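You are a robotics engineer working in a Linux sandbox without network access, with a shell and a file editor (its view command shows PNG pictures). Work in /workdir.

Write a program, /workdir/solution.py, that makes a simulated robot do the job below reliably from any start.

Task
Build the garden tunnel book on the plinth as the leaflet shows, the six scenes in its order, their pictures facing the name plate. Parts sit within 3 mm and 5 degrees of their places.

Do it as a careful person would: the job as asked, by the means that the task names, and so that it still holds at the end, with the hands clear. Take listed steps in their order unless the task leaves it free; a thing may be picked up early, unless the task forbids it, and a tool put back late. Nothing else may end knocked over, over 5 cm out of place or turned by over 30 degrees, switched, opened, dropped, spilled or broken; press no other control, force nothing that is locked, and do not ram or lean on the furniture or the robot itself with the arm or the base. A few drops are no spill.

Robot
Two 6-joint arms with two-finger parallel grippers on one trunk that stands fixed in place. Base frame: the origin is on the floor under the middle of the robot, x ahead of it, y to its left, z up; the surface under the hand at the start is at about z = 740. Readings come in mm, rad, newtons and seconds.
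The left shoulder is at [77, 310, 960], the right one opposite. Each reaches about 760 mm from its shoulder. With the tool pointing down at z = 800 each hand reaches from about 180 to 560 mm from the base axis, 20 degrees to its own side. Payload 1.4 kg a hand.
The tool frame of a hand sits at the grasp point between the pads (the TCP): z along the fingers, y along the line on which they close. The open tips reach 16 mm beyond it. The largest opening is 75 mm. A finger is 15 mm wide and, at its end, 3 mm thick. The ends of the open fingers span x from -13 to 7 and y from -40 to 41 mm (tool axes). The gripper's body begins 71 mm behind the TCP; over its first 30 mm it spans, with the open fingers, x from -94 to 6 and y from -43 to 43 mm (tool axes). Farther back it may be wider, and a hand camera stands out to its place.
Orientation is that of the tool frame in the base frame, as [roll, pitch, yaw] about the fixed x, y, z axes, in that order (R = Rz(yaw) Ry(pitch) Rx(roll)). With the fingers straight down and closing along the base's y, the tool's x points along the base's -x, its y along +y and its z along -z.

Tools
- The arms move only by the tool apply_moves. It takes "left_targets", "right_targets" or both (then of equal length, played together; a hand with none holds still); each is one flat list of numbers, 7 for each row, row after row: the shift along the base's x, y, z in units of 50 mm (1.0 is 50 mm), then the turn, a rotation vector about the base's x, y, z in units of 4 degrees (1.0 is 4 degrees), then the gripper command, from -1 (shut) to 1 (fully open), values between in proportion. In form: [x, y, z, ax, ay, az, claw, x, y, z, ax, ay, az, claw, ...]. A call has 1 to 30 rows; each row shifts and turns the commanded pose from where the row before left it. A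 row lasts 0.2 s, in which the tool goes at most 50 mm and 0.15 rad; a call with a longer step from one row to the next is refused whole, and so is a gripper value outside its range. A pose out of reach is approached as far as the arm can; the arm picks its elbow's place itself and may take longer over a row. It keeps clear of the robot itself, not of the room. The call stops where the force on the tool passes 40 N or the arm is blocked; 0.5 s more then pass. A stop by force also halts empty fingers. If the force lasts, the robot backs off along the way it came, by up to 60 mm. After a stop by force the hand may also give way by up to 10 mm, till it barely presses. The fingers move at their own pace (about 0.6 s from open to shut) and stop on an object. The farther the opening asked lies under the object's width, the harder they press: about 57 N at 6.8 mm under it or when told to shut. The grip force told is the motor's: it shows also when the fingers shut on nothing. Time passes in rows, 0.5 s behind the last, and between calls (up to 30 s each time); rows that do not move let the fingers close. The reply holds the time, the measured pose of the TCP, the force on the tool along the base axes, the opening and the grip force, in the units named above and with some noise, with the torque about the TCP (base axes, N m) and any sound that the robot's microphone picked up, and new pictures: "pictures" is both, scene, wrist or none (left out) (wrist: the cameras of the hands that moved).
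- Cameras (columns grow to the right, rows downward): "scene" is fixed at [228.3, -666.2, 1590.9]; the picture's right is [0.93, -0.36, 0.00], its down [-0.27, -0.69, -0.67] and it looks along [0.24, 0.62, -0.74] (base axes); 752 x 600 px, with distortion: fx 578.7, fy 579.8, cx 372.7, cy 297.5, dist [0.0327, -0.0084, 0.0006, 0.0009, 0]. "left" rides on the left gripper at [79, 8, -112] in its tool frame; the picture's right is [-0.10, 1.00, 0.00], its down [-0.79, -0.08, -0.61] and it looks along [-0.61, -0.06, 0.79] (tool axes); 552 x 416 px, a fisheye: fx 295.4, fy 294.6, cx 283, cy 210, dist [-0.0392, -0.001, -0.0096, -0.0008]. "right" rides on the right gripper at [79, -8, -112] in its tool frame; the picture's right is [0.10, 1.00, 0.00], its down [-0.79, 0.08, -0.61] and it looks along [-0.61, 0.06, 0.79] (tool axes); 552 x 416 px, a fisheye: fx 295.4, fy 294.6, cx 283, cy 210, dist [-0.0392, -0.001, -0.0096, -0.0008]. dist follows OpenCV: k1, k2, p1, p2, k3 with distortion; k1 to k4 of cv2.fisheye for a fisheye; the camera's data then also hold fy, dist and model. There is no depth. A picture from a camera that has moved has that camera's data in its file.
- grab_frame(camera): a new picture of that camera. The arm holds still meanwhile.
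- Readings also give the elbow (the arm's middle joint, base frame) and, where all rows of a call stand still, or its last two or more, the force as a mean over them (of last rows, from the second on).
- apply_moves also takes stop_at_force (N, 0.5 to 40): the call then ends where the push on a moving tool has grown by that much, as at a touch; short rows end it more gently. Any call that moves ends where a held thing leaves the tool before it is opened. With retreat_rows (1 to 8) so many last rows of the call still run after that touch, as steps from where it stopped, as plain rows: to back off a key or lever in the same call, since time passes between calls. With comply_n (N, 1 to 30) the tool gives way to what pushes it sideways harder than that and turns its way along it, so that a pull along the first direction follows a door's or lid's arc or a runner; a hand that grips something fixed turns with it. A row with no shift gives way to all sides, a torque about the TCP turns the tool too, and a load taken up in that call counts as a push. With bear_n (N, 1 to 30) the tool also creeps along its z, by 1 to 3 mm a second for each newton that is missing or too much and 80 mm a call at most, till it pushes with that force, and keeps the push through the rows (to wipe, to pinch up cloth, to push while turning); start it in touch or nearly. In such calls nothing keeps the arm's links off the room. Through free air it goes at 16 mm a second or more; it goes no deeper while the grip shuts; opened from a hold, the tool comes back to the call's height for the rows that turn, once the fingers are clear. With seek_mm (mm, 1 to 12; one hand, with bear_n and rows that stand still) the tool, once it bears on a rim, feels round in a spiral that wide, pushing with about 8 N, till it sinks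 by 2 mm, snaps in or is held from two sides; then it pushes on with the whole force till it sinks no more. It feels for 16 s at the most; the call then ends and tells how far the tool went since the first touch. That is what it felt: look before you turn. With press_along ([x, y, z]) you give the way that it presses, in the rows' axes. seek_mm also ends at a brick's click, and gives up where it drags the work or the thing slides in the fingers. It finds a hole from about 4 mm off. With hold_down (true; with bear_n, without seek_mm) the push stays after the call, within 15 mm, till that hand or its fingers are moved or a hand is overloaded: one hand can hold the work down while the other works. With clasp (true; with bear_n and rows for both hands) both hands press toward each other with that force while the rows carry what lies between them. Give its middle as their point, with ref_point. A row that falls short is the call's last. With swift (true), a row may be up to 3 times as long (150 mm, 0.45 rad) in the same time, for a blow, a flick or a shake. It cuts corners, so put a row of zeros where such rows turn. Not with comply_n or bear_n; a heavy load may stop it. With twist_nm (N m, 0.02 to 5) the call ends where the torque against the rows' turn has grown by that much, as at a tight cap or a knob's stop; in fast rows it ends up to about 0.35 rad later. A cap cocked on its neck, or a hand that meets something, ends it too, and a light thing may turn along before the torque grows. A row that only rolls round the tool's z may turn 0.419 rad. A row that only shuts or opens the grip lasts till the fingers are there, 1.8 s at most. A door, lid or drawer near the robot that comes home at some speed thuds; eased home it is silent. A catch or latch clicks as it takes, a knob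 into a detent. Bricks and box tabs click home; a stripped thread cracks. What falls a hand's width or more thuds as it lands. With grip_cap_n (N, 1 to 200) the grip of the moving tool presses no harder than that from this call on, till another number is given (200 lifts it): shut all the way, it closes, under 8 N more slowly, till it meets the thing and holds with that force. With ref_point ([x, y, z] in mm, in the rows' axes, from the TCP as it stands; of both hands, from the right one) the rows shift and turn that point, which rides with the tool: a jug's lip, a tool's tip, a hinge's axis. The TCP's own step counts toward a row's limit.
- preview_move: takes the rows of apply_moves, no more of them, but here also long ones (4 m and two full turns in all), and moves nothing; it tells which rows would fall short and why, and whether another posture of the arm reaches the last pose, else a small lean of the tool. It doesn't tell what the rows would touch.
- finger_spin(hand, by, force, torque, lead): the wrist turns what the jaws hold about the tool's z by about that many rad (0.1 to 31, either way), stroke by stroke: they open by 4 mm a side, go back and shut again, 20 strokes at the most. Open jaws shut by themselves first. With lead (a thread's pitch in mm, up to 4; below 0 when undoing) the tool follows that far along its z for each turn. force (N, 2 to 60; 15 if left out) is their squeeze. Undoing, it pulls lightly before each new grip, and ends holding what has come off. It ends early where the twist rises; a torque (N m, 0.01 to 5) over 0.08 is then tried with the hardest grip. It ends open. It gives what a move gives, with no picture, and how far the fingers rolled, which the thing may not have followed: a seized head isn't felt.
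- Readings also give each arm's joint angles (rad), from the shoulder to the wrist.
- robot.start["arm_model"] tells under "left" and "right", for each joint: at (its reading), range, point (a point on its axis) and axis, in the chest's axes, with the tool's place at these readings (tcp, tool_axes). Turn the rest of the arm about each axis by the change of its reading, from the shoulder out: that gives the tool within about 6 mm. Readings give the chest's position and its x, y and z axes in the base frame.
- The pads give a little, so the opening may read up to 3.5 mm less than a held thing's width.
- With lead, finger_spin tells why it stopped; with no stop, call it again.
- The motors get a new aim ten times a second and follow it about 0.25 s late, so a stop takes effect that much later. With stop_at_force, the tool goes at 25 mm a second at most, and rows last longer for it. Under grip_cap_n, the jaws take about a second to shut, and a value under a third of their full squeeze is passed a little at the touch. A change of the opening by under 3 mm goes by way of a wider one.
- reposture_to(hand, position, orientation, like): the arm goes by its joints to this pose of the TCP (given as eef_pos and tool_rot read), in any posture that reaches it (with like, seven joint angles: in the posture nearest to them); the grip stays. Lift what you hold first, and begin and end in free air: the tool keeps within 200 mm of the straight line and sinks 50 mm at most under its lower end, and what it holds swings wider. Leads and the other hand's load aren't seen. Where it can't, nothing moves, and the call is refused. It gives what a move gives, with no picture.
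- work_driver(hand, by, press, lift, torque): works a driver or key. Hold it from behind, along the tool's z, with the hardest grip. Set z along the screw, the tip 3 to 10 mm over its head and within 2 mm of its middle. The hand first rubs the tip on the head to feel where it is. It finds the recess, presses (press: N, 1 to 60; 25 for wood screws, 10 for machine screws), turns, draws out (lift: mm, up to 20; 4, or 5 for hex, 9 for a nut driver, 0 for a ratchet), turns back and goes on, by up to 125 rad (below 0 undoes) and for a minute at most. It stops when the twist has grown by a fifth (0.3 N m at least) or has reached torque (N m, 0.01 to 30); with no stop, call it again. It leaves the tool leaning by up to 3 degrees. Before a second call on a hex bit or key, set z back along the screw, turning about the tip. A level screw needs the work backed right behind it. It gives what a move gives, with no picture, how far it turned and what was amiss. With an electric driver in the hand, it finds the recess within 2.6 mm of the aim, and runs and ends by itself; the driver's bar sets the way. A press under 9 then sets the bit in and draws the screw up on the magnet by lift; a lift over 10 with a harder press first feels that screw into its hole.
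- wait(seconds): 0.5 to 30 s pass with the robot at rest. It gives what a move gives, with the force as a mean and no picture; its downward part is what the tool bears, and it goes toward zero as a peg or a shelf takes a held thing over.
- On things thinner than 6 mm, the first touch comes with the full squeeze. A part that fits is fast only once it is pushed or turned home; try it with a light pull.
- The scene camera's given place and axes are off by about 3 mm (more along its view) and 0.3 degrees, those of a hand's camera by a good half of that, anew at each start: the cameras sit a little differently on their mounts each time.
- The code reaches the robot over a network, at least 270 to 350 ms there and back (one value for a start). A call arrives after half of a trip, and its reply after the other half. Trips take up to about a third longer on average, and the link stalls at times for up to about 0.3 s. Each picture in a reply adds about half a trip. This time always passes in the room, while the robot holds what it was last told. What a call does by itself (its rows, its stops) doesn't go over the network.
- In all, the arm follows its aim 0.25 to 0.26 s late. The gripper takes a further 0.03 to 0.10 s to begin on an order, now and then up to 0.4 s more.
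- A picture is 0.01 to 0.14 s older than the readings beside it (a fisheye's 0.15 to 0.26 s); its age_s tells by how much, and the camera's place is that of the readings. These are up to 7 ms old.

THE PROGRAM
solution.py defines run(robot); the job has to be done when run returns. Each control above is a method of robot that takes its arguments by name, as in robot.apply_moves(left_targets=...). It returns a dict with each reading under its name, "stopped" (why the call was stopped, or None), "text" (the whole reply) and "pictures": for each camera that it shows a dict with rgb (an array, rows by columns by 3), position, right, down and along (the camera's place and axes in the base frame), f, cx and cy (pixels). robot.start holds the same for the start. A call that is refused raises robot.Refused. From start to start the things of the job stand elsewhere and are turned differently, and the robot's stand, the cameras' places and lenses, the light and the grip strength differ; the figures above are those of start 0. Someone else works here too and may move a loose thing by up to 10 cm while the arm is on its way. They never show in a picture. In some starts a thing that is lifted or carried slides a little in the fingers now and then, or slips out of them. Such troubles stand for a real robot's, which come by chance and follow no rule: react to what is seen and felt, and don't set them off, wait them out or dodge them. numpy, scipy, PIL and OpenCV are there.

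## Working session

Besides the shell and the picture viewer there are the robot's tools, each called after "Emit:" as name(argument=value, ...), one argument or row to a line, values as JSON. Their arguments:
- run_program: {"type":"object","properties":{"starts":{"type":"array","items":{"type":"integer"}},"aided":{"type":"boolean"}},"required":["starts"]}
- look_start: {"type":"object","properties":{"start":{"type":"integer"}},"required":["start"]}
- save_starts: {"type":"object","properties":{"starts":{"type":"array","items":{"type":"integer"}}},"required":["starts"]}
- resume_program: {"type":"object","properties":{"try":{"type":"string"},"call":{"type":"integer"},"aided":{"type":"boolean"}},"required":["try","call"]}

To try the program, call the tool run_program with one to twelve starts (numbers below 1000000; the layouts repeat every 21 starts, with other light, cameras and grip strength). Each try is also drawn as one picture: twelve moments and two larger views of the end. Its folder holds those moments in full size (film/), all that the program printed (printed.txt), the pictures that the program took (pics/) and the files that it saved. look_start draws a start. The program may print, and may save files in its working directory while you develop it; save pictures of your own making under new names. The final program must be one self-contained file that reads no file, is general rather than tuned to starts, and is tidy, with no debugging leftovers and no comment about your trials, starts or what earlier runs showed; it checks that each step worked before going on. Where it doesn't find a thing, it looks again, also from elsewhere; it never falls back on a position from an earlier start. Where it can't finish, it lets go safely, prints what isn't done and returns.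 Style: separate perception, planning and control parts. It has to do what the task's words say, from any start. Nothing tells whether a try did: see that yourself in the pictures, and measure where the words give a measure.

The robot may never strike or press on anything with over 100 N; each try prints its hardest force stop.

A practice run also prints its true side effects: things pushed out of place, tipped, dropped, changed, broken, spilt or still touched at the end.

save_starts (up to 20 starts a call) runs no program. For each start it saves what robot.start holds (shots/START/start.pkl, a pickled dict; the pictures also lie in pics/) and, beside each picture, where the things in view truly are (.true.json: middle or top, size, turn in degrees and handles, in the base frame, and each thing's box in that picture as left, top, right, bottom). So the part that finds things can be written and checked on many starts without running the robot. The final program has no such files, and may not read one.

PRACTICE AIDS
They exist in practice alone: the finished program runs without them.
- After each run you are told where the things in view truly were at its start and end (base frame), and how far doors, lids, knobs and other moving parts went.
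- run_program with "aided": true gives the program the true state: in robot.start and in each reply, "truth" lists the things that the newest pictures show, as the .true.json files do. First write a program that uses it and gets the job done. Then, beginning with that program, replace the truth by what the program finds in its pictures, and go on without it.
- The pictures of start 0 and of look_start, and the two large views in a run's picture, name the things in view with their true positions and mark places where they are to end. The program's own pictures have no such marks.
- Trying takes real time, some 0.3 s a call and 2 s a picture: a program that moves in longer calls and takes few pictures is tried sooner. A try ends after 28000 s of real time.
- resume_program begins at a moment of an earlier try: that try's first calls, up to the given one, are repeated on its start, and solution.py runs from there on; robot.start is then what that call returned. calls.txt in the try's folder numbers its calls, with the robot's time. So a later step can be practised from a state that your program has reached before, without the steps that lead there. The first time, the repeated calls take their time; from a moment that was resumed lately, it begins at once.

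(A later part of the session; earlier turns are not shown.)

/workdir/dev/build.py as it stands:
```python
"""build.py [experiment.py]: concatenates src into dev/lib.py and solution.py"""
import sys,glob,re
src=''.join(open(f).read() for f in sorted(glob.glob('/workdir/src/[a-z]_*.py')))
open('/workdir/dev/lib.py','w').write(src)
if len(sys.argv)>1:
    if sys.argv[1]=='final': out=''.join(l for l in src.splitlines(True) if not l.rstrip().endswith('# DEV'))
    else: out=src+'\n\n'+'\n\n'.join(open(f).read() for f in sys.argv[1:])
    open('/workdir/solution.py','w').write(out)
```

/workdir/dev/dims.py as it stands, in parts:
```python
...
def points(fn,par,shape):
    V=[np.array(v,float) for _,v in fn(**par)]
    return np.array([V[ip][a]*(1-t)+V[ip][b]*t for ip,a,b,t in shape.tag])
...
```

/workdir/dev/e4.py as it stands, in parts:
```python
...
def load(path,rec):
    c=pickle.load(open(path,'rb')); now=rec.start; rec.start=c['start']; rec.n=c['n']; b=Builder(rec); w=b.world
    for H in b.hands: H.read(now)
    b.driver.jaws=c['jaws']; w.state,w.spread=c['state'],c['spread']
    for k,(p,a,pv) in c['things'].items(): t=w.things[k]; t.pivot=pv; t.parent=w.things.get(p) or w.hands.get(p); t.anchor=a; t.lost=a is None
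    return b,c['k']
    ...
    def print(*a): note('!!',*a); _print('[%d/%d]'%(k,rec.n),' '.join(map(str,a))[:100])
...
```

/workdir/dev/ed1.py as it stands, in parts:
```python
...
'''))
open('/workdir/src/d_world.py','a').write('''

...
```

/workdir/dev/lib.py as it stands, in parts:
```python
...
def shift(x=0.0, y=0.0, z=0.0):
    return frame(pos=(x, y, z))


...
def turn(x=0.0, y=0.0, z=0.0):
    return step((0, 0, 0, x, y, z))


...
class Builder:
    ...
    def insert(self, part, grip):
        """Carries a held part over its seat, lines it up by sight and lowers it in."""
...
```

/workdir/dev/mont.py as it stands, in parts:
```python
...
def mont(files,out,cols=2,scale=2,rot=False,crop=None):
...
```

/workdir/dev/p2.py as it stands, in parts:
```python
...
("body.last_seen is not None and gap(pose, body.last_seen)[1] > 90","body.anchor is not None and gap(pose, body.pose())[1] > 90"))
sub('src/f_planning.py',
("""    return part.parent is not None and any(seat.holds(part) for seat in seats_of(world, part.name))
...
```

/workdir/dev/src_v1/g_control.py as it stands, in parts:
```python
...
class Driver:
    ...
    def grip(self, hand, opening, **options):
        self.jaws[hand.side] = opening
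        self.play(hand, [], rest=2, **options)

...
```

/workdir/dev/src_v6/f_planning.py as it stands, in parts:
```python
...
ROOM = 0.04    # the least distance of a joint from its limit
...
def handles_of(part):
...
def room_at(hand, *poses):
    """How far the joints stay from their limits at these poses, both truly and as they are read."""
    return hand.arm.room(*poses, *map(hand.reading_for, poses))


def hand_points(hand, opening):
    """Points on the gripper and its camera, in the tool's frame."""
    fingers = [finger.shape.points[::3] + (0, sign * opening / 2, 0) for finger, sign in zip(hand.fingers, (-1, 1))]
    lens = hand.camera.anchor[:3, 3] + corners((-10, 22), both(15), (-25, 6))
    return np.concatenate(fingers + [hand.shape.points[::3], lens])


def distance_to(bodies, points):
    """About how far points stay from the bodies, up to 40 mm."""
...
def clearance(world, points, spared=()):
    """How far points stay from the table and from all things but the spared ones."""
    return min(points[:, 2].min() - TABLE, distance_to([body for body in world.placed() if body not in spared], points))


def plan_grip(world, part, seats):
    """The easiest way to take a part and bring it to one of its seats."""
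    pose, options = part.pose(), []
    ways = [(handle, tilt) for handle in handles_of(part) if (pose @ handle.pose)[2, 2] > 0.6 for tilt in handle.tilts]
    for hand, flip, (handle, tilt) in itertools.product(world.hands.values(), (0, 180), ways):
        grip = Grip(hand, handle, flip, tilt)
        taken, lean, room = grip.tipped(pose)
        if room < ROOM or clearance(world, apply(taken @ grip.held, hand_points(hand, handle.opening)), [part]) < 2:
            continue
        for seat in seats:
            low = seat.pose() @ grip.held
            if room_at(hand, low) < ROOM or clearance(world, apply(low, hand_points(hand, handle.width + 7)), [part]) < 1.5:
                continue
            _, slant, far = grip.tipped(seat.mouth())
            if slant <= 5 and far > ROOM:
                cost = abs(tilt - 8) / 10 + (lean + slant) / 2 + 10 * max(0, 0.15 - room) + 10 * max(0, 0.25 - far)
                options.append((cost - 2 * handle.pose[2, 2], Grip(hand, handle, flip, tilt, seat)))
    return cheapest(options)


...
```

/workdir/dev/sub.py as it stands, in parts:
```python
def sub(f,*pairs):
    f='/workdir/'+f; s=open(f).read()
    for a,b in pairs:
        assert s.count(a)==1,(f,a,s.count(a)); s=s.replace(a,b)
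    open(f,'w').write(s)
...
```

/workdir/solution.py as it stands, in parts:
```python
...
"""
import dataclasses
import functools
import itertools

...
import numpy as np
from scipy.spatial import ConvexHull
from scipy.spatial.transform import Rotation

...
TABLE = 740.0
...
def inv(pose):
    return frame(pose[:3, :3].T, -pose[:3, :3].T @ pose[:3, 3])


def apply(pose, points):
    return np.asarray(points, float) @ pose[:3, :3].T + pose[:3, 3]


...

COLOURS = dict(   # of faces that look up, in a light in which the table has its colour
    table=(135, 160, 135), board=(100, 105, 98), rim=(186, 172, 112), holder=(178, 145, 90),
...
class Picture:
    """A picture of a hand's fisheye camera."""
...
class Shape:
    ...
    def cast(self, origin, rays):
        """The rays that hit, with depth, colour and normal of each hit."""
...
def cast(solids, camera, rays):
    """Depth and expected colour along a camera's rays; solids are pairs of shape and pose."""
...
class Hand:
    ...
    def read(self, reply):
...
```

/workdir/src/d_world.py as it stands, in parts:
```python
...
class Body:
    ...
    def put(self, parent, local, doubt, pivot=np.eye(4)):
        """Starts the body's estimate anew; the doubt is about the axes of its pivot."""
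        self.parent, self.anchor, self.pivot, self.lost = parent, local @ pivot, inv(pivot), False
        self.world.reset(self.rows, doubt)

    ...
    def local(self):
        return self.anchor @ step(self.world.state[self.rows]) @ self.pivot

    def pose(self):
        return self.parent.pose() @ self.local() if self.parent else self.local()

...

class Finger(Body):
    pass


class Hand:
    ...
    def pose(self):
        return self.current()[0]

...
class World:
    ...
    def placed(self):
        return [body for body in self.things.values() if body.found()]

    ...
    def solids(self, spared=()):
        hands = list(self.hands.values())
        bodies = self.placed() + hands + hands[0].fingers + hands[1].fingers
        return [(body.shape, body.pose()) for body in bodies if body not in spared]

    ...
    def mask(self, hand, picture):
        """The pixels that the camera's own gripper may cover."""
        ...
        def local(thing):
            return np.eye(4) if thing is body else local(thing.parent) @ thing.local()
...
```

Emit:
run_program(
  starts=[113],
)

```text
start 113: the program ran to its end; ended at 638 s after 373 calls; force stops 0; side effects: none; picture: runs/027_start113/film.png
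truly, at the start (base frame, mm): weighted plinth middle [430.0, 38.0, 753.0], turned 7.0 degrees; grooved wall middle [555.0, 414.0, 799.0], turned -105.0 degrees; grooved wall middle [542.0, 361.0, 799.0], turned -105.0 degrees; blue sky scene middle [578.0, 231.0, 786.0], turned -105.0 degrees; yellow cottage scene middle [493.0, 253.0, 786.0], turned -105.0 degrees; green fence scene middle [450.0, 265.0, 786.0], turned -105.0 degrees; purple vine scene middle [515.0, -140.0, 786.0], turned -92.0 degrees; pink blossom scene middle [536.0, 242.0, 786.0], turned -105.0 degrees; cream arch scene middle [581.0, -142.0, 786.0], turned -92.0 degrees; pergola roof middle [432.0, -308.0, 757.0], turned -104.0 degrees; gold crest middle [623.0, -273.0, 772.0], turned -92.0 degrees; board for roof and scenes middle [559.0, -213.0, 750.0], turned -92.0 degrees; board for walls and scenes middle [530.0, 316.0, 751.0], turned -105.0 degrees
truly, at the end (base frame, mm): weighted plinth middle [323.0, 5.0, 753.0], turned -48.0 degrees; grooved wall middle [355.0, -32.0, 802.0], turned 132.0 degrees; grooved wall middle [290.0, 42.0, 802.0], turned -48.0 degrees; blue sky scene middle [353.0, 31.0, 803.0], turned -48.0 degrees; yellow cottage scene middle [340.0, 22.0, 803.0], turned -48.0 degrees; green fence scene middle [329.0, 9.0, 803.0], turned -48.0 degrees; purple vine scene middle [316.0, 0.0, 803.0], turned -48.0 degrees; pink blossom scene middle [304.0, -11.0, 803.0], turned -48.0 degrees; cream arch scene middle [293.0, -21.0, 803.0], turned -48.0 degrees; pergola roof middle [322.0, 5.0, 853.0], turned 132.0 degrees; gold crest middle [323.0, 6.0, 871.0], turned -48.0 degrees; board for walls and scenes middle [530.0, 316.0, 751.0], turned -105.0 degrees; board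 for roof and scenes middle [558.0, -213.0, 750.0], turned -92.0 degrees
[11/292] INJECT drop roof 0.9 [333. -23. 885.]
[11/294] the roof has slipped out
```

```bash
cd /workdir; grep "== step 1[123]" runs/027_start113/notes.txt; cat > dev/cfg.py <<'E'
RESUME='/workdir/runs/027_start113/11.ck'
def SETUP(b,rec):
    state={'armed':True}; insert=b.insert
    def insert2(part,grip):
        if part.name=='roof' and state['armed'] and grip.seat.carrier:
            state['armed']=False
            part.put(grip.hand,part.local()@shift(14,6,-3)@turn(z=14),(1.5, 0.4, 1.5, 1.5, 2, 0.8),grip.handle.pose); print('INJECT wrong estimate')
        insert(part,grip)
    b.insert=insert2
E
python dev/build.py dev/devtools.py dev/e4.py dev/cfg.py; python -c "
import pickle;print(pickle.load(open('runs/027_start113/11.ck','rb'))['n'])"
```

```text
== step 11 call 280 t 472.80 real 905 cpu 74
== step 12 call 330 t 557.90 real 1069 cpu 85
== step 13 call 366 t 614.00 real 1189 cpu 92
280
```

Emit:
resume_program(
  try="027_start113",
  call=280,
)

```text
start 113: the program ran to its end; ended at 697 s after 122 calls; force stops 0; side effects: none; picture: runs/028_start113/film.png
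truly, at the start (base frame, mm): weighted plinth middle [430.0, 38.0, 753.0], turned 7.0 degrees; grooved wall middle [555.0, 414.0, 799.0], turned -105.0 degrees; grooved wall middle [542.0, 361.0, 799.0], turned -105.0 degrees; blue sky scene middle [578.0, 231.0, 786.0], turned -105.0 degrees; yellow cottage scene middle [493.0, 253.0, 786.0], turned -105.0 degrees; green fence scene middle [450.0, 265.0, 786.0], turned -105.0 degrees; purple vine scene middle [515.0, -140.0, 786.0], turned -92.0 degrees; pink blossom scene middle [536.0, 242.0, 786.0], turned -105.0 degrees; cream arch scene middle [581.0, -142.0, 786.0], turned -92.0 degrees; pergola roof middle [432.0, -308.0, 757.0], turned -104.0 degrees; gold crest middle [623.0, -273.0, 772.0], turned -92.0 degrees; board for roof and scenes middle [559.0, -213.0, 750.0], turned -92.0 degrees; board for walls and scenes middle [530.0, 316.0, 751.0], turned -105.0 degrees
truly, at the end (base frame, mm): weighted plinth middle [323.0, 5.0, 753.0], turned -48.0 degrees; grooved wall middle [355.0, -32.0, 802.0], turned 132.0 degrees; grooved wall middle [290.0, 42.0, 802.0], turned -48.0 degrees; blue sky scene middle [353.0, 31.0, 803.0], turned -48.0 degrees; yellow cottage scene middle [340.0, 22.0, 803.0], turned -48.0 degrees; green fence scene middle [329.0, 9.0, 803.0], turned -48.0 degrees; purple vine scene middle [316.0, 0.0, 803.0], turned -48.0 degrees; pink blossom scene middle [304.0, -11.0, 803.0], turned -48.0 degrees; cream arch scene middle [293.0, -21.0, 803.0], turned -48.0 degrees; pergola roof middle [322.0, 4.0, 853.0], turned 132.0 degrees; gold crest middle [322.0, 4.0, 871.0], turned -49.0 degrees; board for walls and scenes middle [530.0, 316.0, 751.0], turned -105.0 degrees; board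 for roof and scenes middle [559.0, -213.0, 750.0], turned -92.0 degrees
[11/290] INJECT wrong estimate
[11/297] the roof has shifted in the fingers and has to go back
[11/319] the roof is not seated
[11/320] the roof has not gone back to where it was
```

```bash
cd /workdir; cut -c1-200 runs/028_start113/notes.txt | grep -v "^   way\|REPLY" | sed -n 10,70p
```

```text
!! INJECT wrong estimate
   second guess roof 400.29 0.19 400.29 0.19
   look l roof plin 336/81 roof 400/19 cres 21/76 BR 334/97 W1 161/72 W2 82/61 blue 24/78 yell 13/51 f 72/34 f 91/58
   second guess roof 581.24 0.05 581.24 0.05
   look r roof plin 224/88 roof 581/4 BL 236/74 BR 218/88 W1 131/43 W2 64/22 blue 41/85 yell 39/39 gree 10/0 purp 20/0 pink 35/36 crea 43/47
  offset 0.85 14.55 [ 0.25  0.59 14.55 -0.15 -0.09 -0.23] in hand [13.79  6.1  -2.58  0.07  0.22 13.98]
!! the roof has shifted in the fingers and has to go back
   second guess roof 401.64 0.39 392.79 0.48
   look l roof roof 401/38 cres 36/56 BR 619/96 f 89/73 f 86/55
   second guess roof 583.45 0.05 583.45 0.05
   look r roof plin 119/99 roof 583/4 cres 54/62 BR 328/83 W1 123/66 W2 31/75 pink 19/75 crea 43/59
  offset 1.75 21.75 [-0.88  0.37 21.75  0.33 -8.21  0.18] in hand [11.28  5.39  2.32  1.43 -7.55 13.91]
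   second guess roof 432.37 0.17 426.75 0.36
   look l roof roof 432/16 cres 36/64 BR 598/97 f 89/69 f 82/48
   second guess roof 579.46 0.04 579.46 0.04
   look r roof plin 124/99 roof 579/3 cres 57/57 BR 342/85 W1 108/67 W2 28/64 yell 5/100 pink 14/86 crea 35/43
  offset 1.22 6.44 [ 0.24  0.65  6.44 -0.09 -0.14  0.5 ] in hand [11.43  5.42  2.29  1.45 -7.55 13.92]
   second guess roof 428.13 0.14 424.12 0.43
   look l roof roof 428/13 cres 36/66 BR 598/97 f 89/71 f 81/49
   second guess roof 580.47 0.04 579.46 0.04
   look r roof plin 127/99 roof 580/3 cres 54/59 BR 344/88 W1 96/71 W2 31/67 pink 15/66 crea 26/60
  offset 1.02 2.09 [-0.87  0.9   2.09  0.6   0.35 -0.1 ] in hand [11.51  5.43  2.31  1.46 -7.55 13.93]
   second guess roof 430.32 0.13 422.11 0.43
   look l roof roof 430/13 cres 36/70 BR 598/96 f 89/75 f 82/50
   second guess roof 580.47 0.04 580.47 0.04
   look r roof plin 125/99 roof 580/4 cres 54/66 BR 340/88 W1 93/77 W2 31/72 pink 15/64 crea 26/61
  offset 0.82 2.02 [-0.74  0.73  2.02  0.42  0.29 -0.07] in hand [11.57  5.44  2.34  1.47 -7.54 13.93]
   second guess roof 436.69 0.13 424.28 0.44
   look l roof roof 436/12 cres 34/78 BR 599/96 f 89/68 f 80/48
   second guess roof 581.47 0.05 581.47 0.05
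   look r roof plin 126/98 roof 581/4 cres 53/52 BR 339/88 W1 91/77 W2 31/71 pink 15/66 crea 26/58
  offset 0.59 1.42 [-0.51  0.47  1.42  0.04  0.11 -0.09] in hand [11.61  5.45  2.34  1.48 -7.54 13.94]
   look l roof roof 408/82 cres 34/63 BR 617/98 f 89/66 f 81/51
  seated 1 26.57 0.37 [-12.24  -2.98   0.37   0.65   0.16 -13.41]
!! the roof is not seated
!! the roof has not gone back to where it was
   view r plin 144/98 cres 36/75 BL 206/85 BR 327/67 W2 44/86 f 75/72 f 69/76
  fit roof 31/40 [322.07   6.49 842.65   0.38  -0.54 -48.09]
  fit roof 31/40 [322.07   6.49 842.65  -0.67  -0.47 131.91]
discover roof 0.51 [ 434. -316.  740.    0.    0.   63.]
  fit roof 540/54 [ 431.68 -319.9   747.19   -2.57   -3.53   62.34]
on book 0.02 [294.    36.   847.77  -0.1    0.09  15.85]
   view r plin 46/100 cres 38/88 BR 213/90 f 74/70 f 59/79
  fit  [322.14   6.42 841.77  -0.04   0.14 -48.15]
  fit  [322.14   6.42 841.77   0.17   0.04 131.85]
discover roof 0.53 [ 434. -316.  740.    0.    0.   63.]
  fit roof 559/60 [ 431.91 -319.64  746.02   -2.31   -4.06   62.4 ]
take roof right flip 0 tilt 10
   look r roof plin 117/99 roof 743/88 cres 50/64 BR 506/95 W1 88/71 W2 22/78 pink 11/73 crea 22/56 f 62/81 f 59/84
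   aim [-1.61 -1.35 39.86] lean -2.49 joints [-0.02  0.43  1.98  0.53  1.44 -1.16]
   look r roof plin 111/100 roof 647/85 cres 46/67 BR 360/94 W1 113/78 W2 33/81 pink 14/77 crea 26/54 f 61/54 f 59/72
   aim [ 0.11 -0.98 -0.34] lean -2.57 joints [-0.02  0.55  2.    0.41  1.43 -1.14]
   closing lean 0 abs 0.00
   shut 23.50 [-0.3   0.02  1.45 -0.01 -0.07  0.22]
   look r roof plin 128/98 roof 628/90 cres 51/74 BR 303/91 W1 98/74 W2 34/71 pink 17/61 crea 24/56
   look l roof plin 339/93 roof 392/80 cres 20/79 BR 333/95 W1 147/73 W2 85/61 blue 24/84 yell 14/48 f 72/37 f 83/55
   look r roof plin 121/95 roof 617/91 BL 395/85 BR 32/100 W1 133/77 W2 66/67 blue 40/75 yell 62/61 gree 12/36 pink 68/82 crea 98/64
  offset 1.27 13.89 [-0.47 -1.22 13.89 -0.18 -0.05  0.05] in hand [-0.1   0.05  1.81 -0.18  0.14  0.19]
   look l roof plin 339/92 roof 391/76 cres 20/70 BR 333/96 W1 127/74 W2 68/64 blue 24/93 yell 14/48 gree 6/53 purp 8/65 f 74/31 f 83/55
   look r roof plin 114/99 roof 617/88 BL 388/84 BR 34/100 W1 134/79 W2 66/43 blue 36/72 yell 53/36 pink 72/87 crea 119/62
  offset 0.72 6.43 [-0.58  0.68  6.43 -0.12 -0.04  0.04] in hand [-0.1   0.04  1.8  -0.17  0.13  0.19]
```

```bash
cd /workdir; : > dev/cfg.py; python dev/build.py final; wc -l solution.py; awk 'length>118{print FILENAME": "FNR": "length": "$0}' solution.py; grep -n "note(\|remark(\|DEV\|open(\|pickle" solution.py; cat > dev/unused.py <<'E'
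import ast,collections,re
src=open('/workdir/solution.py').read(); t=ast.parse(src)
loads=collections.Counter(); defs={}
for n in ast.walk(t):
    if isinstance(n,ast.Name):
        if isinstance(n.ctx,ast.Load): loads[n.id]+=1
    elif isinstance(n,ast.Attribute):
        if isinstance(n.ctx,ast.Load): loads[n.attr]+=1
        else: defs.setdefault(n.attr,n.lineno)
    elif isinstance(n,(ast.FunctionDef,ast.ClassDef)): defs.setdefault(n.name,n.lineno)
for scope in [t]+[n for n in ast.walk(t) if isinstance(n,ast.ClassDef)]:
    for s in scope.body:
        if isinstance(s,(ast.Assign,ast.AnnAssign)):
            for x in ast.walk(s):
                if isinstance(x,ast.Name) and isinstance(x.ctx,ast.Store): defs.setdefault(x.id,x.lineno)
print('unused:',[(k,v) for k,v in defs.items() if not loads[k] and not k.startswith('__')])
for f in ast.walk(t):
    if isinstance(f,ast.FunctionDef):
        st={x.id for x in ast.walk(f) if isinstance(x,ast.Name) and isinstance(x.ctx,ast.Store)}|{a.arg for a in f.args.args}
        ld={x.id for x in ast.walk(f) if isinstance(x,ast.Name) and isinstance(x.ctx,ast.Load)}
        u=st-ld-{'_','self'}
        if u: print(f.name,f.lineno,u)
import builtins
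alld=set(defs)|set(dir(builtins))|{'np','cv2','functools','itertools','dataclasses','ConvexHull','Rotation'}
for f in ast.walk(t):
    if isinstance(f,(ast.FunctionDef,ast.Lambda)):
        alld|={a.arg for a in f.args.args+f.args.kwonlyargs}|{a.arg for a in (f.args.vararg,f.args.kwarg) if a}
    if isinstance(f,ast.Name) and isinstance(f.ctx,ast.Store): alld.add(f.id)
    if isinstance(f,ast.ExceptHandler) and f.name: alld.add(f.name)
print('undefined:',{x.id for x in ast.walk(t) if isinstance(x,ast.Name)}-alld)
for c in re.findall(r'(\w+)=\(\d+, \d+, \d+\)',src[src.index('COLOURS = '):src.index('WALLS = ')]):
    if src.count('"%s"'%c)==0: print('colour unused',c)
E
python dev/unused.py; grep -n "#" solution.py | cut -c1-170
```

```text
1813 solution.py
solution.py: 645: 120:         self.camera.put(self, inv(self.reading) @ Picture(start["pictures"][side]).pose, (1.5, 1.5, 1.5, 0.2, 0.2, 0.2))
solution.py: 940: 123:         free = ~self.mask(hand, picture)[rows, columns] & (cast(self.solids(), camera, points / far[:, None])[0] > far - 3)
solution.py: 1129: 120:     return min(points[:, 2].min() - TABLE, distance_to([body for body in world.placed() if body not in spared], points))
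solution.py: 1135: 119:     ways = [(handle, tilt) for handle in handles_of(part) if (pose @ handle.pose)[2, 2] > 0.6 for tilt in handle.tilts]
solution.py: 1143: 124:             if room_at(hand, low) < ROOM or clearance(world, apply(low, hand_points(hand, handle.width + 7)), [part]) < 1.5:
unused: [('run', 1806)]
undefined: set()
20:# ---------------------------------------------------------------- geometry
90:    STRAIGHT = 0.91   # cosine of the elbow's angle; an arm that is straighter does not come to rest
144:# ---------------------------------------------------------------- the kit: shapes made of convex pieces
146:COLOURS = dict(   # of faces that look up, in a light in which the table has its colour
154:SCENES = ("blue", "yellow", "green", "purple", "pink", "cream")   # from the back to the name plate
155:BOARDS = {   # where each board's holders are, and what stands in them
268:# ---------------------------------------------------------------- perception: pictures and edges
458:    LEAFLET = 715   # beyond this x stands the leaflet, as pale as a wall
572:# ---------------------------------------------------------------- perception: the estimate
866:                pose = pose @ turn(z=180)   # from above, its two ends look alike
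966:# ---------------------------------------------------------------- planning: grips and seats
968:TIP = 15.0     # from the tool's grasp point to the fingertips
969:EMPTY = 0.4    # fingers that are nearer to each other hold nothing
970:ROOM = 0.04    # the least distance of a joint from its limit
978:    below: float                       # how far it lies under the thing's top
979:    play: float                        # the gap on either side as the fingers come
980:    squeeze: float = 30                # N
981:    tilts: range = range(-15, 36, 5)   # how the hand may tilt about y
982:    leans: range = range(25)           # how the thing may be tipped about x
996:TAB = Handle(shift(z=89) @ turn(z=90), 8, 11, 8)   # holds a wall that has slid down in the fingers
1156:# ---------------------------------------------------------------- planning: the plinth's place
1158:REACH = 400.0   # from an arm's foot: here its wrist can turn the two walls to face each other
1224:# ---------------------------------------------------------------- planning: paths and views
1226:RUNG = 12.0    # the step in which hands rise and sink
1227:APART = 12.0   # the least distance between the arms on their ways
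1327:# ---------------------------------------------------------------- control: moving the hands
1404:        except Trouble:   # a finger that brushes what it has let go of ends the move
1445:# ---------------------------------------------------------------- control: the job
1459:        self.homes = {}   # where each part has been taken from
1460:        self.scans = []   # the pictures of a search for a fallen wall
1477:    # finding things
1586:    # taking hold
1659:    # the plinth
1687:            driver.glide(hand, [shift(z=12) @ hand.pose()], 6)   # takes most of the weight off the table
1702:    # putting parts in
```

```bash
cd /workdir; cat dev/mont.py; ls shots/0 shots/0/pics; python - <<'E'
import json,glob
for f in glob.glob('/workdir/shots/0/pics/*scene*.true.json'):
    for t in json.load(open(f))['things']: print(t)
E
```

```text
import cv2,sys,numpy as np
def mont(files,out,cols=2,scale=2,rot=False,crop=None):
    ims=[]
    for f in files:
        im=cv2.imread(f) if isinstance(f,str) else f
        if crop: im=im[crop[1]:crop[3],crop[0]:crop[2]]
        if rot: im=im[::-1,::-1]
        im=cv2.resize(im,None,fx=scale,fy=scale,interpolation=cv2.INTER_CUBIC)
        if isinstance(f,str): cv2.putText(im,f.split('/')[-1],(5,18),0,0.6,(0,255,255),1)
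        ims.append(im)
    H=max(i.shape[0] for i in ims);W=max(i.shape[1] for i in ims)
    ims=[np.pad(i,((0,H-i.shape[0]),(0,W-i.shape[1]),(0,0))) for i in ims]
    while len(ims)%cols: ims.append(np.zeros_like(ims[0]))
    cv2.imwrite(out,np.vstack([np.hstack(ims[i:i+cols]) for i in range(0,len(ims),cols)]))
if __name__=='__main__':
    mont(sys.argv[4:],sys.argv[1],int(sys.argv[2]),float(sys.argv[3]))
shots/0:
pics
start.pkl

shots/0/pics:
000_left.json
000_left.png
000_left.true.json
000_right.json
000_right.png
000_right.true.json
000_scene.json
000_scene.png
000_scene.true.json
{'name': 'weighted plinth', 'centre': [371.0, -4.0, 753.0], 'size': [160.0, 128.0, 26.0], 'yaw': 120.0, 'tilt': 0, 'foot_top_z': [740.0, 766.0], 'box': [262, 288, 372, 364]}
{'name': 'grooved wall', 'centre': [535.0, 379.0, 799.0], 'size': [15.0, 100.0, 99.0], 'yaw': -90.0, 'tilt': 0, 'foot_top_z': [749.0, 849.0], 'box': [311, 152, 356, 193]}
{'name': 'grooved wall', 'centre': [535.0, 324.0, 799.0], 'size': [15.0, 100.0, 99.0], 'yaw': -90.0, 'tilt': 0, 'foot_top_z': [749.0, 849.0], 'box': [318, 165, 365, 207]}
{'name': 'blue sky scene', 'centre': [604.0, 207.0, 786.0], 'size': [96.0, 2.0, 74.0], 'yaw': -90.0, 'tilt': 4, 'foot_top_z': [749.0, 823.0], 'box': [381, 189, 401, 241]}
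{'name': 'yellow cottage scene', 'centre': [516.0, 208.0, 786.0], 'size': [96.0, 2.0, 74.0], 'yaw': -90.0, 'tilt': 3, 'foot_top_z': [749.0, 823.0], 'box': [343, 198, 361, 251]}
{'name': 'green fence scene', 'centre': [472.0, 208.0, 786.0], 'size': [96.0, 2.0, 74.0], 'yaw': -90.0, 'tilt': 4, 'foot_top_z': [749.0, 823.0], 'box': [324, 203, 340, 257]}
{'name': 'purple vine scene', 'centre': [481.0, -215.0, 786.0], 'size': [96.0, 2.0, 74.0], 'yaw': -77.0, 'tilt': 4, 'foot_top_z': [749.0, 823.0], 'box': [400, 359, 438, 422]}
{'name': 'pink blossom scene', 'centre': [560.0, 208.0, 786.0], 'size': [96.0, 2.0, 74.0], 'yaw': -90.0, 'tilt': 3, 'foot_top_z': [749.0, 823.0], 'box': [362, 194, 381, 246]}
{'name': 'cream arch scene', 'centre': [545.0, -200.0, 786.0], 'size': [96.0, 2.0, 74.0], 'yaw': -77.0, 'tilt': 4, 'foot_top_z': [749.0, 823.0], 'box': [431, 341, 470, 402]}
{'name': 'pergola roof', 'centre': [468.0, -382.0, 760.0], 'size': [132.0, 108.0, 22.0], 'yaw': 116.0, 'tilt': 8, 'foot_top_z': [740.0, 780.0], 'box': [434, 443, 514, 557]}
{'name': 'gold crest', 'centre': [620.0, -315.0, 772.0], 'size': [45.0, 4.0, 47.0], 'yaw': -77.0, 'tilt': 0, 'foot_top_z': [749.0, 796.0], 'box': [513, 406, 536, 432]}
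{'name': 'board for walls and scenes', 'centre': [535.0, 278.0, 751.0], 'size': [260.0, 190.0, 23.0], 'yaw': -90.0, 'tilt': 0, 'foot_top_z': [740.0, 763.0], 'box': [293, 176, 412, 270]}
{'name': 'board for roof and scenes', 'centre': [542.0, -274.0, 750.0], 'size': [260.0, 190.0, 21.0], 'yaw': -77.0, 'tilt': 0, 'foot_top_z': [740.0, 761.0], 'box': [393, 344, 567, 514]}
```

```bash
cd /workdir; cat > dev/t53.py <<'E'
from mont import *
ims=[]
for k in range(21):
    im=cv2.imread('/workdir/shots/%d/pics/000_scene.png'%k)[150:330,400:600].copy()
    cv2.putText(im,str(k),(3,14),0,.5,(0,255,255),1); ims.append(im)
mont(ims,'/workdir/dev/v/leaf.png',7,1.4)
E
python dev/t53.py
```

```text
(no output)
```

View /workdir/dev/v/leaf.png

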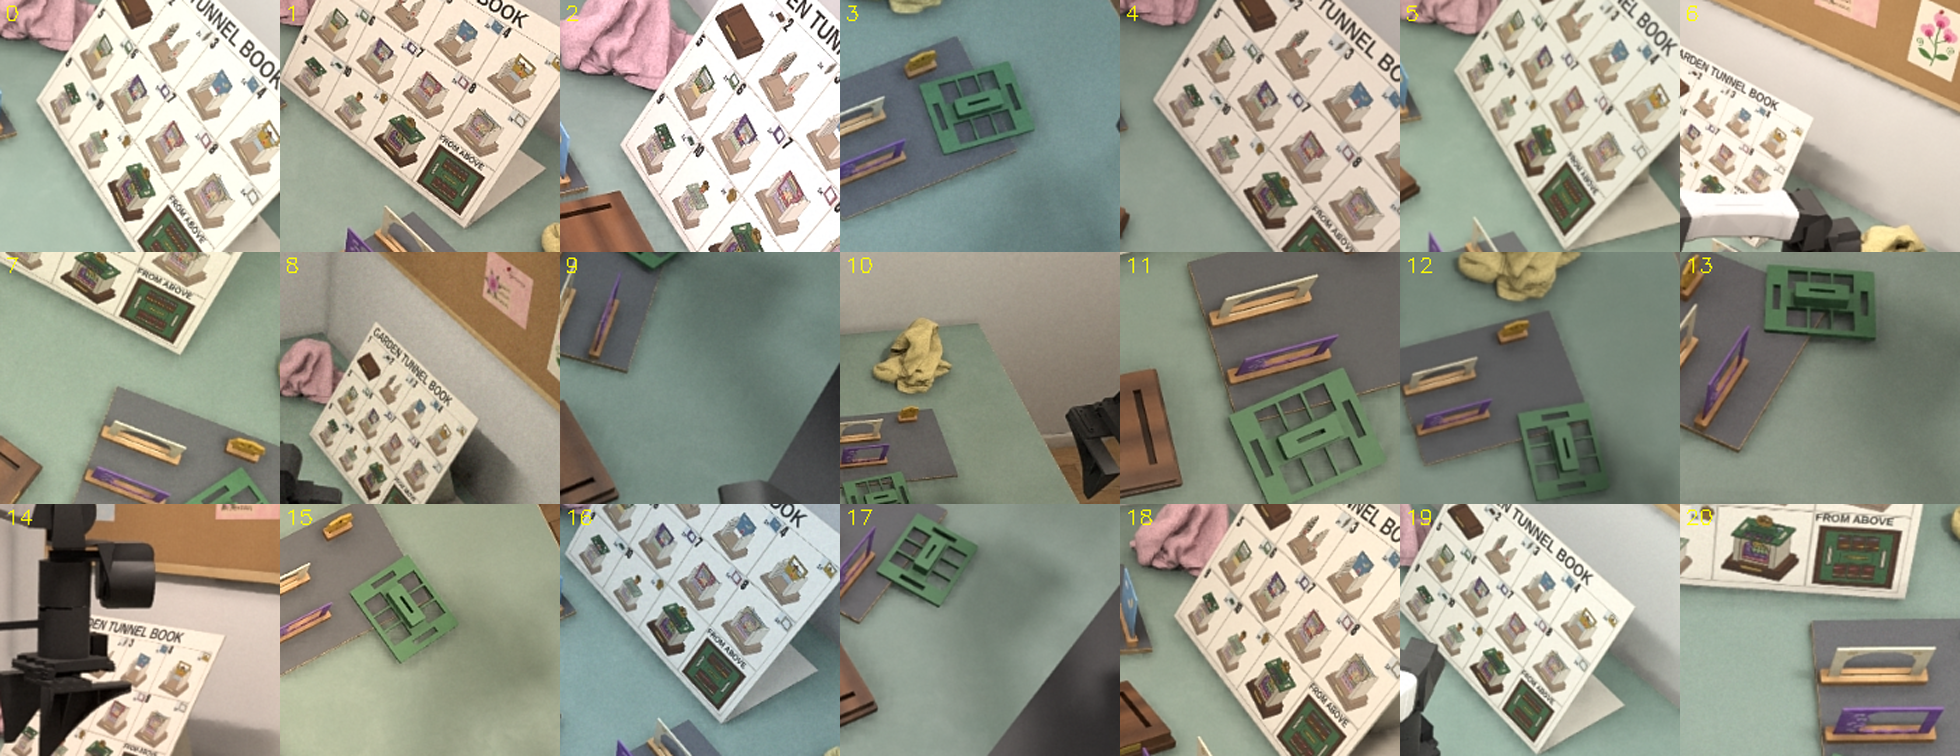

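```bash
cd /workdir; cat > dev/ed2.py <<'E'
from sub import *
sub('src/d_world.py',
('''        self.camera.put(self, inv(self.reading) @ Picture(start["pictures"][side]).pose, (1.5, 1.5, 1.5, 0.2, 0.2, 0.2))
''','''        mount = inv(self.reading) @ Picture(start["pictures"][side]).pose
        self.camera.put(self, mount, (1.5, 1.5, 1.5, 0.2, 0.2, 0.2))
'''),
('''        free = ~self.mask(hand, picture)[rows, columns] & (cast(self.solids(), camera, points / far[:, None])[0] > far - 3)
''','''        depth, _ = cast(self.solids(), camera, points / far[:, None])
        free = ~self.mask(hand, picture)[rows, columns] & (depth > far - 3)
'''),
('''class Finger(Body):
    pass
''','''class Finger(Body):
    """The only kind of body whose edges count where the gripper covers the picture."""
'''))
sub('src/f_planning.py',
('''    return min(points[:, 2].min() - TABLE, distance_to([body for body in world.placed() if body not in spared], points))
''','''    bodies = [body for body in world.placed() if body not in spared]
    return min(points[:, 2].min() - TABLE, distance_to(bodies, points))
'''),
('''    pose, options = part.pose(), []
    ways = [(handle, tilt) for handle in handles_of(part) if (pose @ handle.pose)[2, 2] > 0.6 for tilt in handle.tilts]
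''','''    pose, options = part.pose(), []
    upward = [handle for handle in handles_of(part) if (pose @ handle.pose)[2, 2] > 0.6]
    ways = [(handle, tilt) for handle in upward for tilt in handle.tilts]
'''),
('''            low = seat.pose() @ grip.held
            if room_at(hand, low) < ROOM or clearance(world, apply(low, hand_points(hand, handle.width + 7)), [part]) < 1.5:
''','''            low, points = seat.pose() @ grip.held, hand_points(hand, handle.width + 7)
            if room_at(hand, low) < ROOM or clearance(world, apply(low, points), [part]) < 1.5:
'''))
E
python dev/ed2.py; python dev/build.py final; python dev/unused.py; awk 'length>118' solution.py; python -c "import solution"; cp solution.py dev/final_a.py
```

```text
unused: [('run', 1810)]
undefined: set()
```

Emit:
run_program(
  starts=[134],
)

```text
start 134: the program ran to its end; ended at 656 s after 386 calls; force stops 0; side effects: none; picture: runs/029_start134/film.png
truly, at the start (base frame, mm): weighted plinth middle [430.0, 38.0, 753.0], turned 7.0 degrees; grooved wall middle [556.0, 414.0, 799.0], turned -105.0 degrees; grooved wall middle [542.0, 361.0, 799.0], turned -105.0 degrees; blue sky scene middle [578.0, 231.0, 786.0], turned -105.0 degrees; yellow cottage scene middle [493.0, 253.0, 786.0], turned -105.0 degrees; green fence scene middle [451.0, 264.0, 786.0], turned -105.0 degrees; purple vine scene middle [515.0, -140.0, 786.0], turned -92.0 degrees; pink blossom scene middle [536.0, 242.0, 786.0], turned -105.0 degrees; cream arch scene middle [581.0, -142.0, 786.0], turned -92.0 degrees; pergola roof middle [432.0, -308.0, 757.0], turned -104.0 degrees; gold crest middle [623.0, -274.0, 772.0], turned -92.0 degrees; board for walls and scenes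 middle [530.0, 316.0, 751.0], turned -105.0 degrees
truly, at the end (base frame, mm): weighted plinth middle [321.0, 7.0, 753.0], turned -48.0 degrees; grooved wall middle [354.0, -30.0, 802.0], turned 132.0 degrees; grooved wall middle [288.0, 44.0, 802.0], turned -48.0 degrees; blue sky scene middle [351.0, 34.0, 803.0], turned -48.0 degrees; yellow cottage scene middle [339.0, 22.0, 803.0], turned -48.0 degrees; green fence scene middle [326.0, 12.0, 803.0], turned -48.0 degrees; purple vine scene middle [315.0, 1.0, 803.0], turned -48.0 degrees; pink blossom scene middle [303.0, -8.0, 803.0], turned -48.0 degrees; cream arch scene middle [291.0, -20.0, 803.0], turned -48.0 degrees; pergola roof middle [321.0, 7.0, 853.0], turned 131.0 degrees; gold crest middle [321.0, 6.0, 871.0], turned -49.0 degrees; board for walls and scenes middle [530.0, 316.0, 751.0], turned -105.0 degrees; board for roof and scenes middle [559.0, -213.0, 750.0], turned -92.0 degrees
the second wall has not gone in
```

```bash
cd /workdir; grep -l "has not gone in" runs/0*/printed.txt | while read f; do echo $f $(grep "not gone in" $f); done; for r in 026_start129 024_start111; do echo ==== $r; grep -B22 -A22 "has not gone in" runs/$r/notes.txt | cut -c1-190 | grep -v "^   look"; done
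```

```text
runs/014_start71/printed.txt the crest has not gone in; trying again
runs/015_start87/printed.txt [4/89] the second wall has not gone in; trying again
runs/017_start80/printed.txt [3/63] the first wall has not gone in
runs/017_start82/printed.txt [7/209] the green has not gone in
runs/017_start85/printed.txt [8/272] the purple has not gone in
runs/024_start111/printed.txt [4/88] the second wall has not gone in
runs/026_start129/printed.txt [4/84] the second wall has not gone in
runs/029_start134/printed.txt the second wall has not gone in
==== 026_start129
  seated 1 0.65 -0.23 [-0.07  0.65 -0.23  0.26 -0.13 -0.1 ]
== step 4 call 63 t 122.40 real 221 cpu 23
take second wall left flip 0 tilt 10
   aim [-1.17 -0.24 50.66] lean -0.03 joints [-0.12  0.99  0.74  1.28  1.54 -0.16]
   aim [0.61 0.13 0.81] lean -0.06 joints [-0.12  1.03  0.87  1.13  1.54 -0.16]
   closing lean 0 abs -0.06
   shut 14.40 [ 0.23  0.51  1.52  0.09 -0.06 -0.05]
   second guess second wall 235.81 0.48 200.92 0.56
  offset 4.89 19.12 [-1.72 -4.89 19.12 -0.21  0.07 -0.16] in hand [-0.51 -0.18  2.46  0.64  0.18  0.07]
  offset 0.88 4.04 [ 0.68 -0.31  4.04  0.02 -0.1   0.3 ] in hand [-0.5  -0.19  2.43  0.6   0.2   0.09]
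   REPLY l t 158.70 F [-1.4  1.1 23. ] miss [ 1.1  0.1  8.6 -0.   0.2  0.2] op 14.40 [] None
  offset 2.32 -0.91 [ 2.11  0.31 -0.91 -0.43 -0.18  0.31] in hand [-0.48 -0.19  2.39  0.64  0.51  0.13]
!! the second wall has not gone in
   REPLY l t 162.10 F [ 2.9 -2.2 -1. ] miss [-0.4  0.2 -9.9  0.2  0.1 -0.1] op 14.40 [] None
  offset 0.97 15.39 [-0.89 -0.49 15.39  0.31  0.32 -0.12] in hand [-0.4  -0.23  2.4   0.57  0.4   0.11]
  offset 0.58 5.15 [-0.07 -0.58  5.15  0.24 -0.11 -0.12] in hand [-0.46 -0.23  2.44  0.53  0.41  0.12]
  offset 0.49 2.01 [-0.3   0.24  2.01 -0.06  0.17  0.29] in hand [-0.48 -0.23  2.45  0.52  0.4   0.13]
  offset 0.31 -9.88 [ 0.06  0.31 -9.88  0.02 -0.21  0.09] in hand [-0.45 -0.23  2.44  0.43  0.39  0.16]
  offset 0.25 -13.65 [  0.19   0.22 -13.65  -0.14  -0.     0.08] in hand [-0.45 -0.21  2.47  0.4   0.52  0.15]
  seated 1 0.30 0.32 [-0.21  0.23  0.32 -0.29  0.05 -0.14]
== step 5 call 104 t 183.00 real 336 cpu 31
take blue left flip 180 tilt 5
   aim [ 1.12 -1.11 38.9 ] lean -3.62 joints [0.15 1.04 0.78 1.16 1.67 1.68]
==== 024_start111
   aim [-3.78  0.42 51.25] lean -0.02 joints [-0.27  0.89  0.9   1.18  1.52 -0.25]
   second guess second wall 266.83 0.45 260.88 0.25
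   second guess second wall 266.83 0.45 249.52 0.17
   aim [ 0.48 -0.21 -1.36] lean -0.04 joints [-0.26  0.92  1.04  0.99  1.52 -0.25]
   closing lean 0 abs -0.04
   shut 14.30 [-0.6  -0.17  2.79  0.18 -0.02  0.08]
  offset 0.21 17.34 [-0.1  -0.19 17.34  0.   -0.32 -0.16] in hand [-0.78  0.09  3.78  0.73  0.21  0.23]
  offset 2.09 3.03 [ 1.97 -0.31  3.03 -0.12 -0.24 -0.19] in hand [-0.83  0.1   3.85  0.78  0.23  0.22]
  offset 0.44 2.30 [ 0.31  0.23  2.3   0.15  0.05 -0.2 ] in hand [-0.81  0.1   3.82  0.75  0.25  0.22]
   REPLY l t 168.60 F [ 0.1 -2.3 14.8] miss [-0.1 -1.2  8.2 -0.2 -0.1 -0.3] op 14.30 [] None
  offset 2.40 -0.69 [-2.25  0.47 -0.69  0.02  0.45 -0.24] in hand [-0.81  0.09  3.85  0.7   0.25  0.19]
!! the second wall has not gone in
   REPLY l t 172.10 F [ 4.1 -3.6  0.9] miss [  2.5  -1.4 -10.6   0.2   0.1   0.3] op 14.30 [] None
  offset 0.25 16.73 [ 0.06  0.25 16.73 -0.01  0.09 -0.06] in hand [-0.89  0.08  3.94  0.6   0.29  0.17]
  offset 1.04 6.00 [ 0.99  0.26  6.   -0.05 -0.06 -0.07] in hand [-0.89  0.09  3.92  0.62  0.31  0.16]
  offset 0.27 3.58 [ 0.12  0.27  3.58 -0.01  0.09 -0.08] in hand [-0.86  0.08  3.89  0.59  0.31  0.16]
  offset 0.32 -11.34 [  0.2    0.31 -11.34   0.07  -0.04  -0.08] in hand [-0.86  0.08  4.08  0.6   0.26  0.17]
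  offset 0.55 -13.94 [ -0.17   0.54 -13.94   0.09  -0.05  -0.05] in hand [-0.72  0.08  3.78  0.58  0.24  0.19]
  seated 1 0.50 0.22 [-0.2   0.5   0.22 -0.08  0.   -0.03]
== step 5 call 108 t 193.50 real 349 cpu 33
take blue left flip 0 tilt 10
   aim [-0.77 -1.23 38.08] lean -3.72 joints [ 0.1   0.99  0.82  1.13  1.39 -1.45]
```

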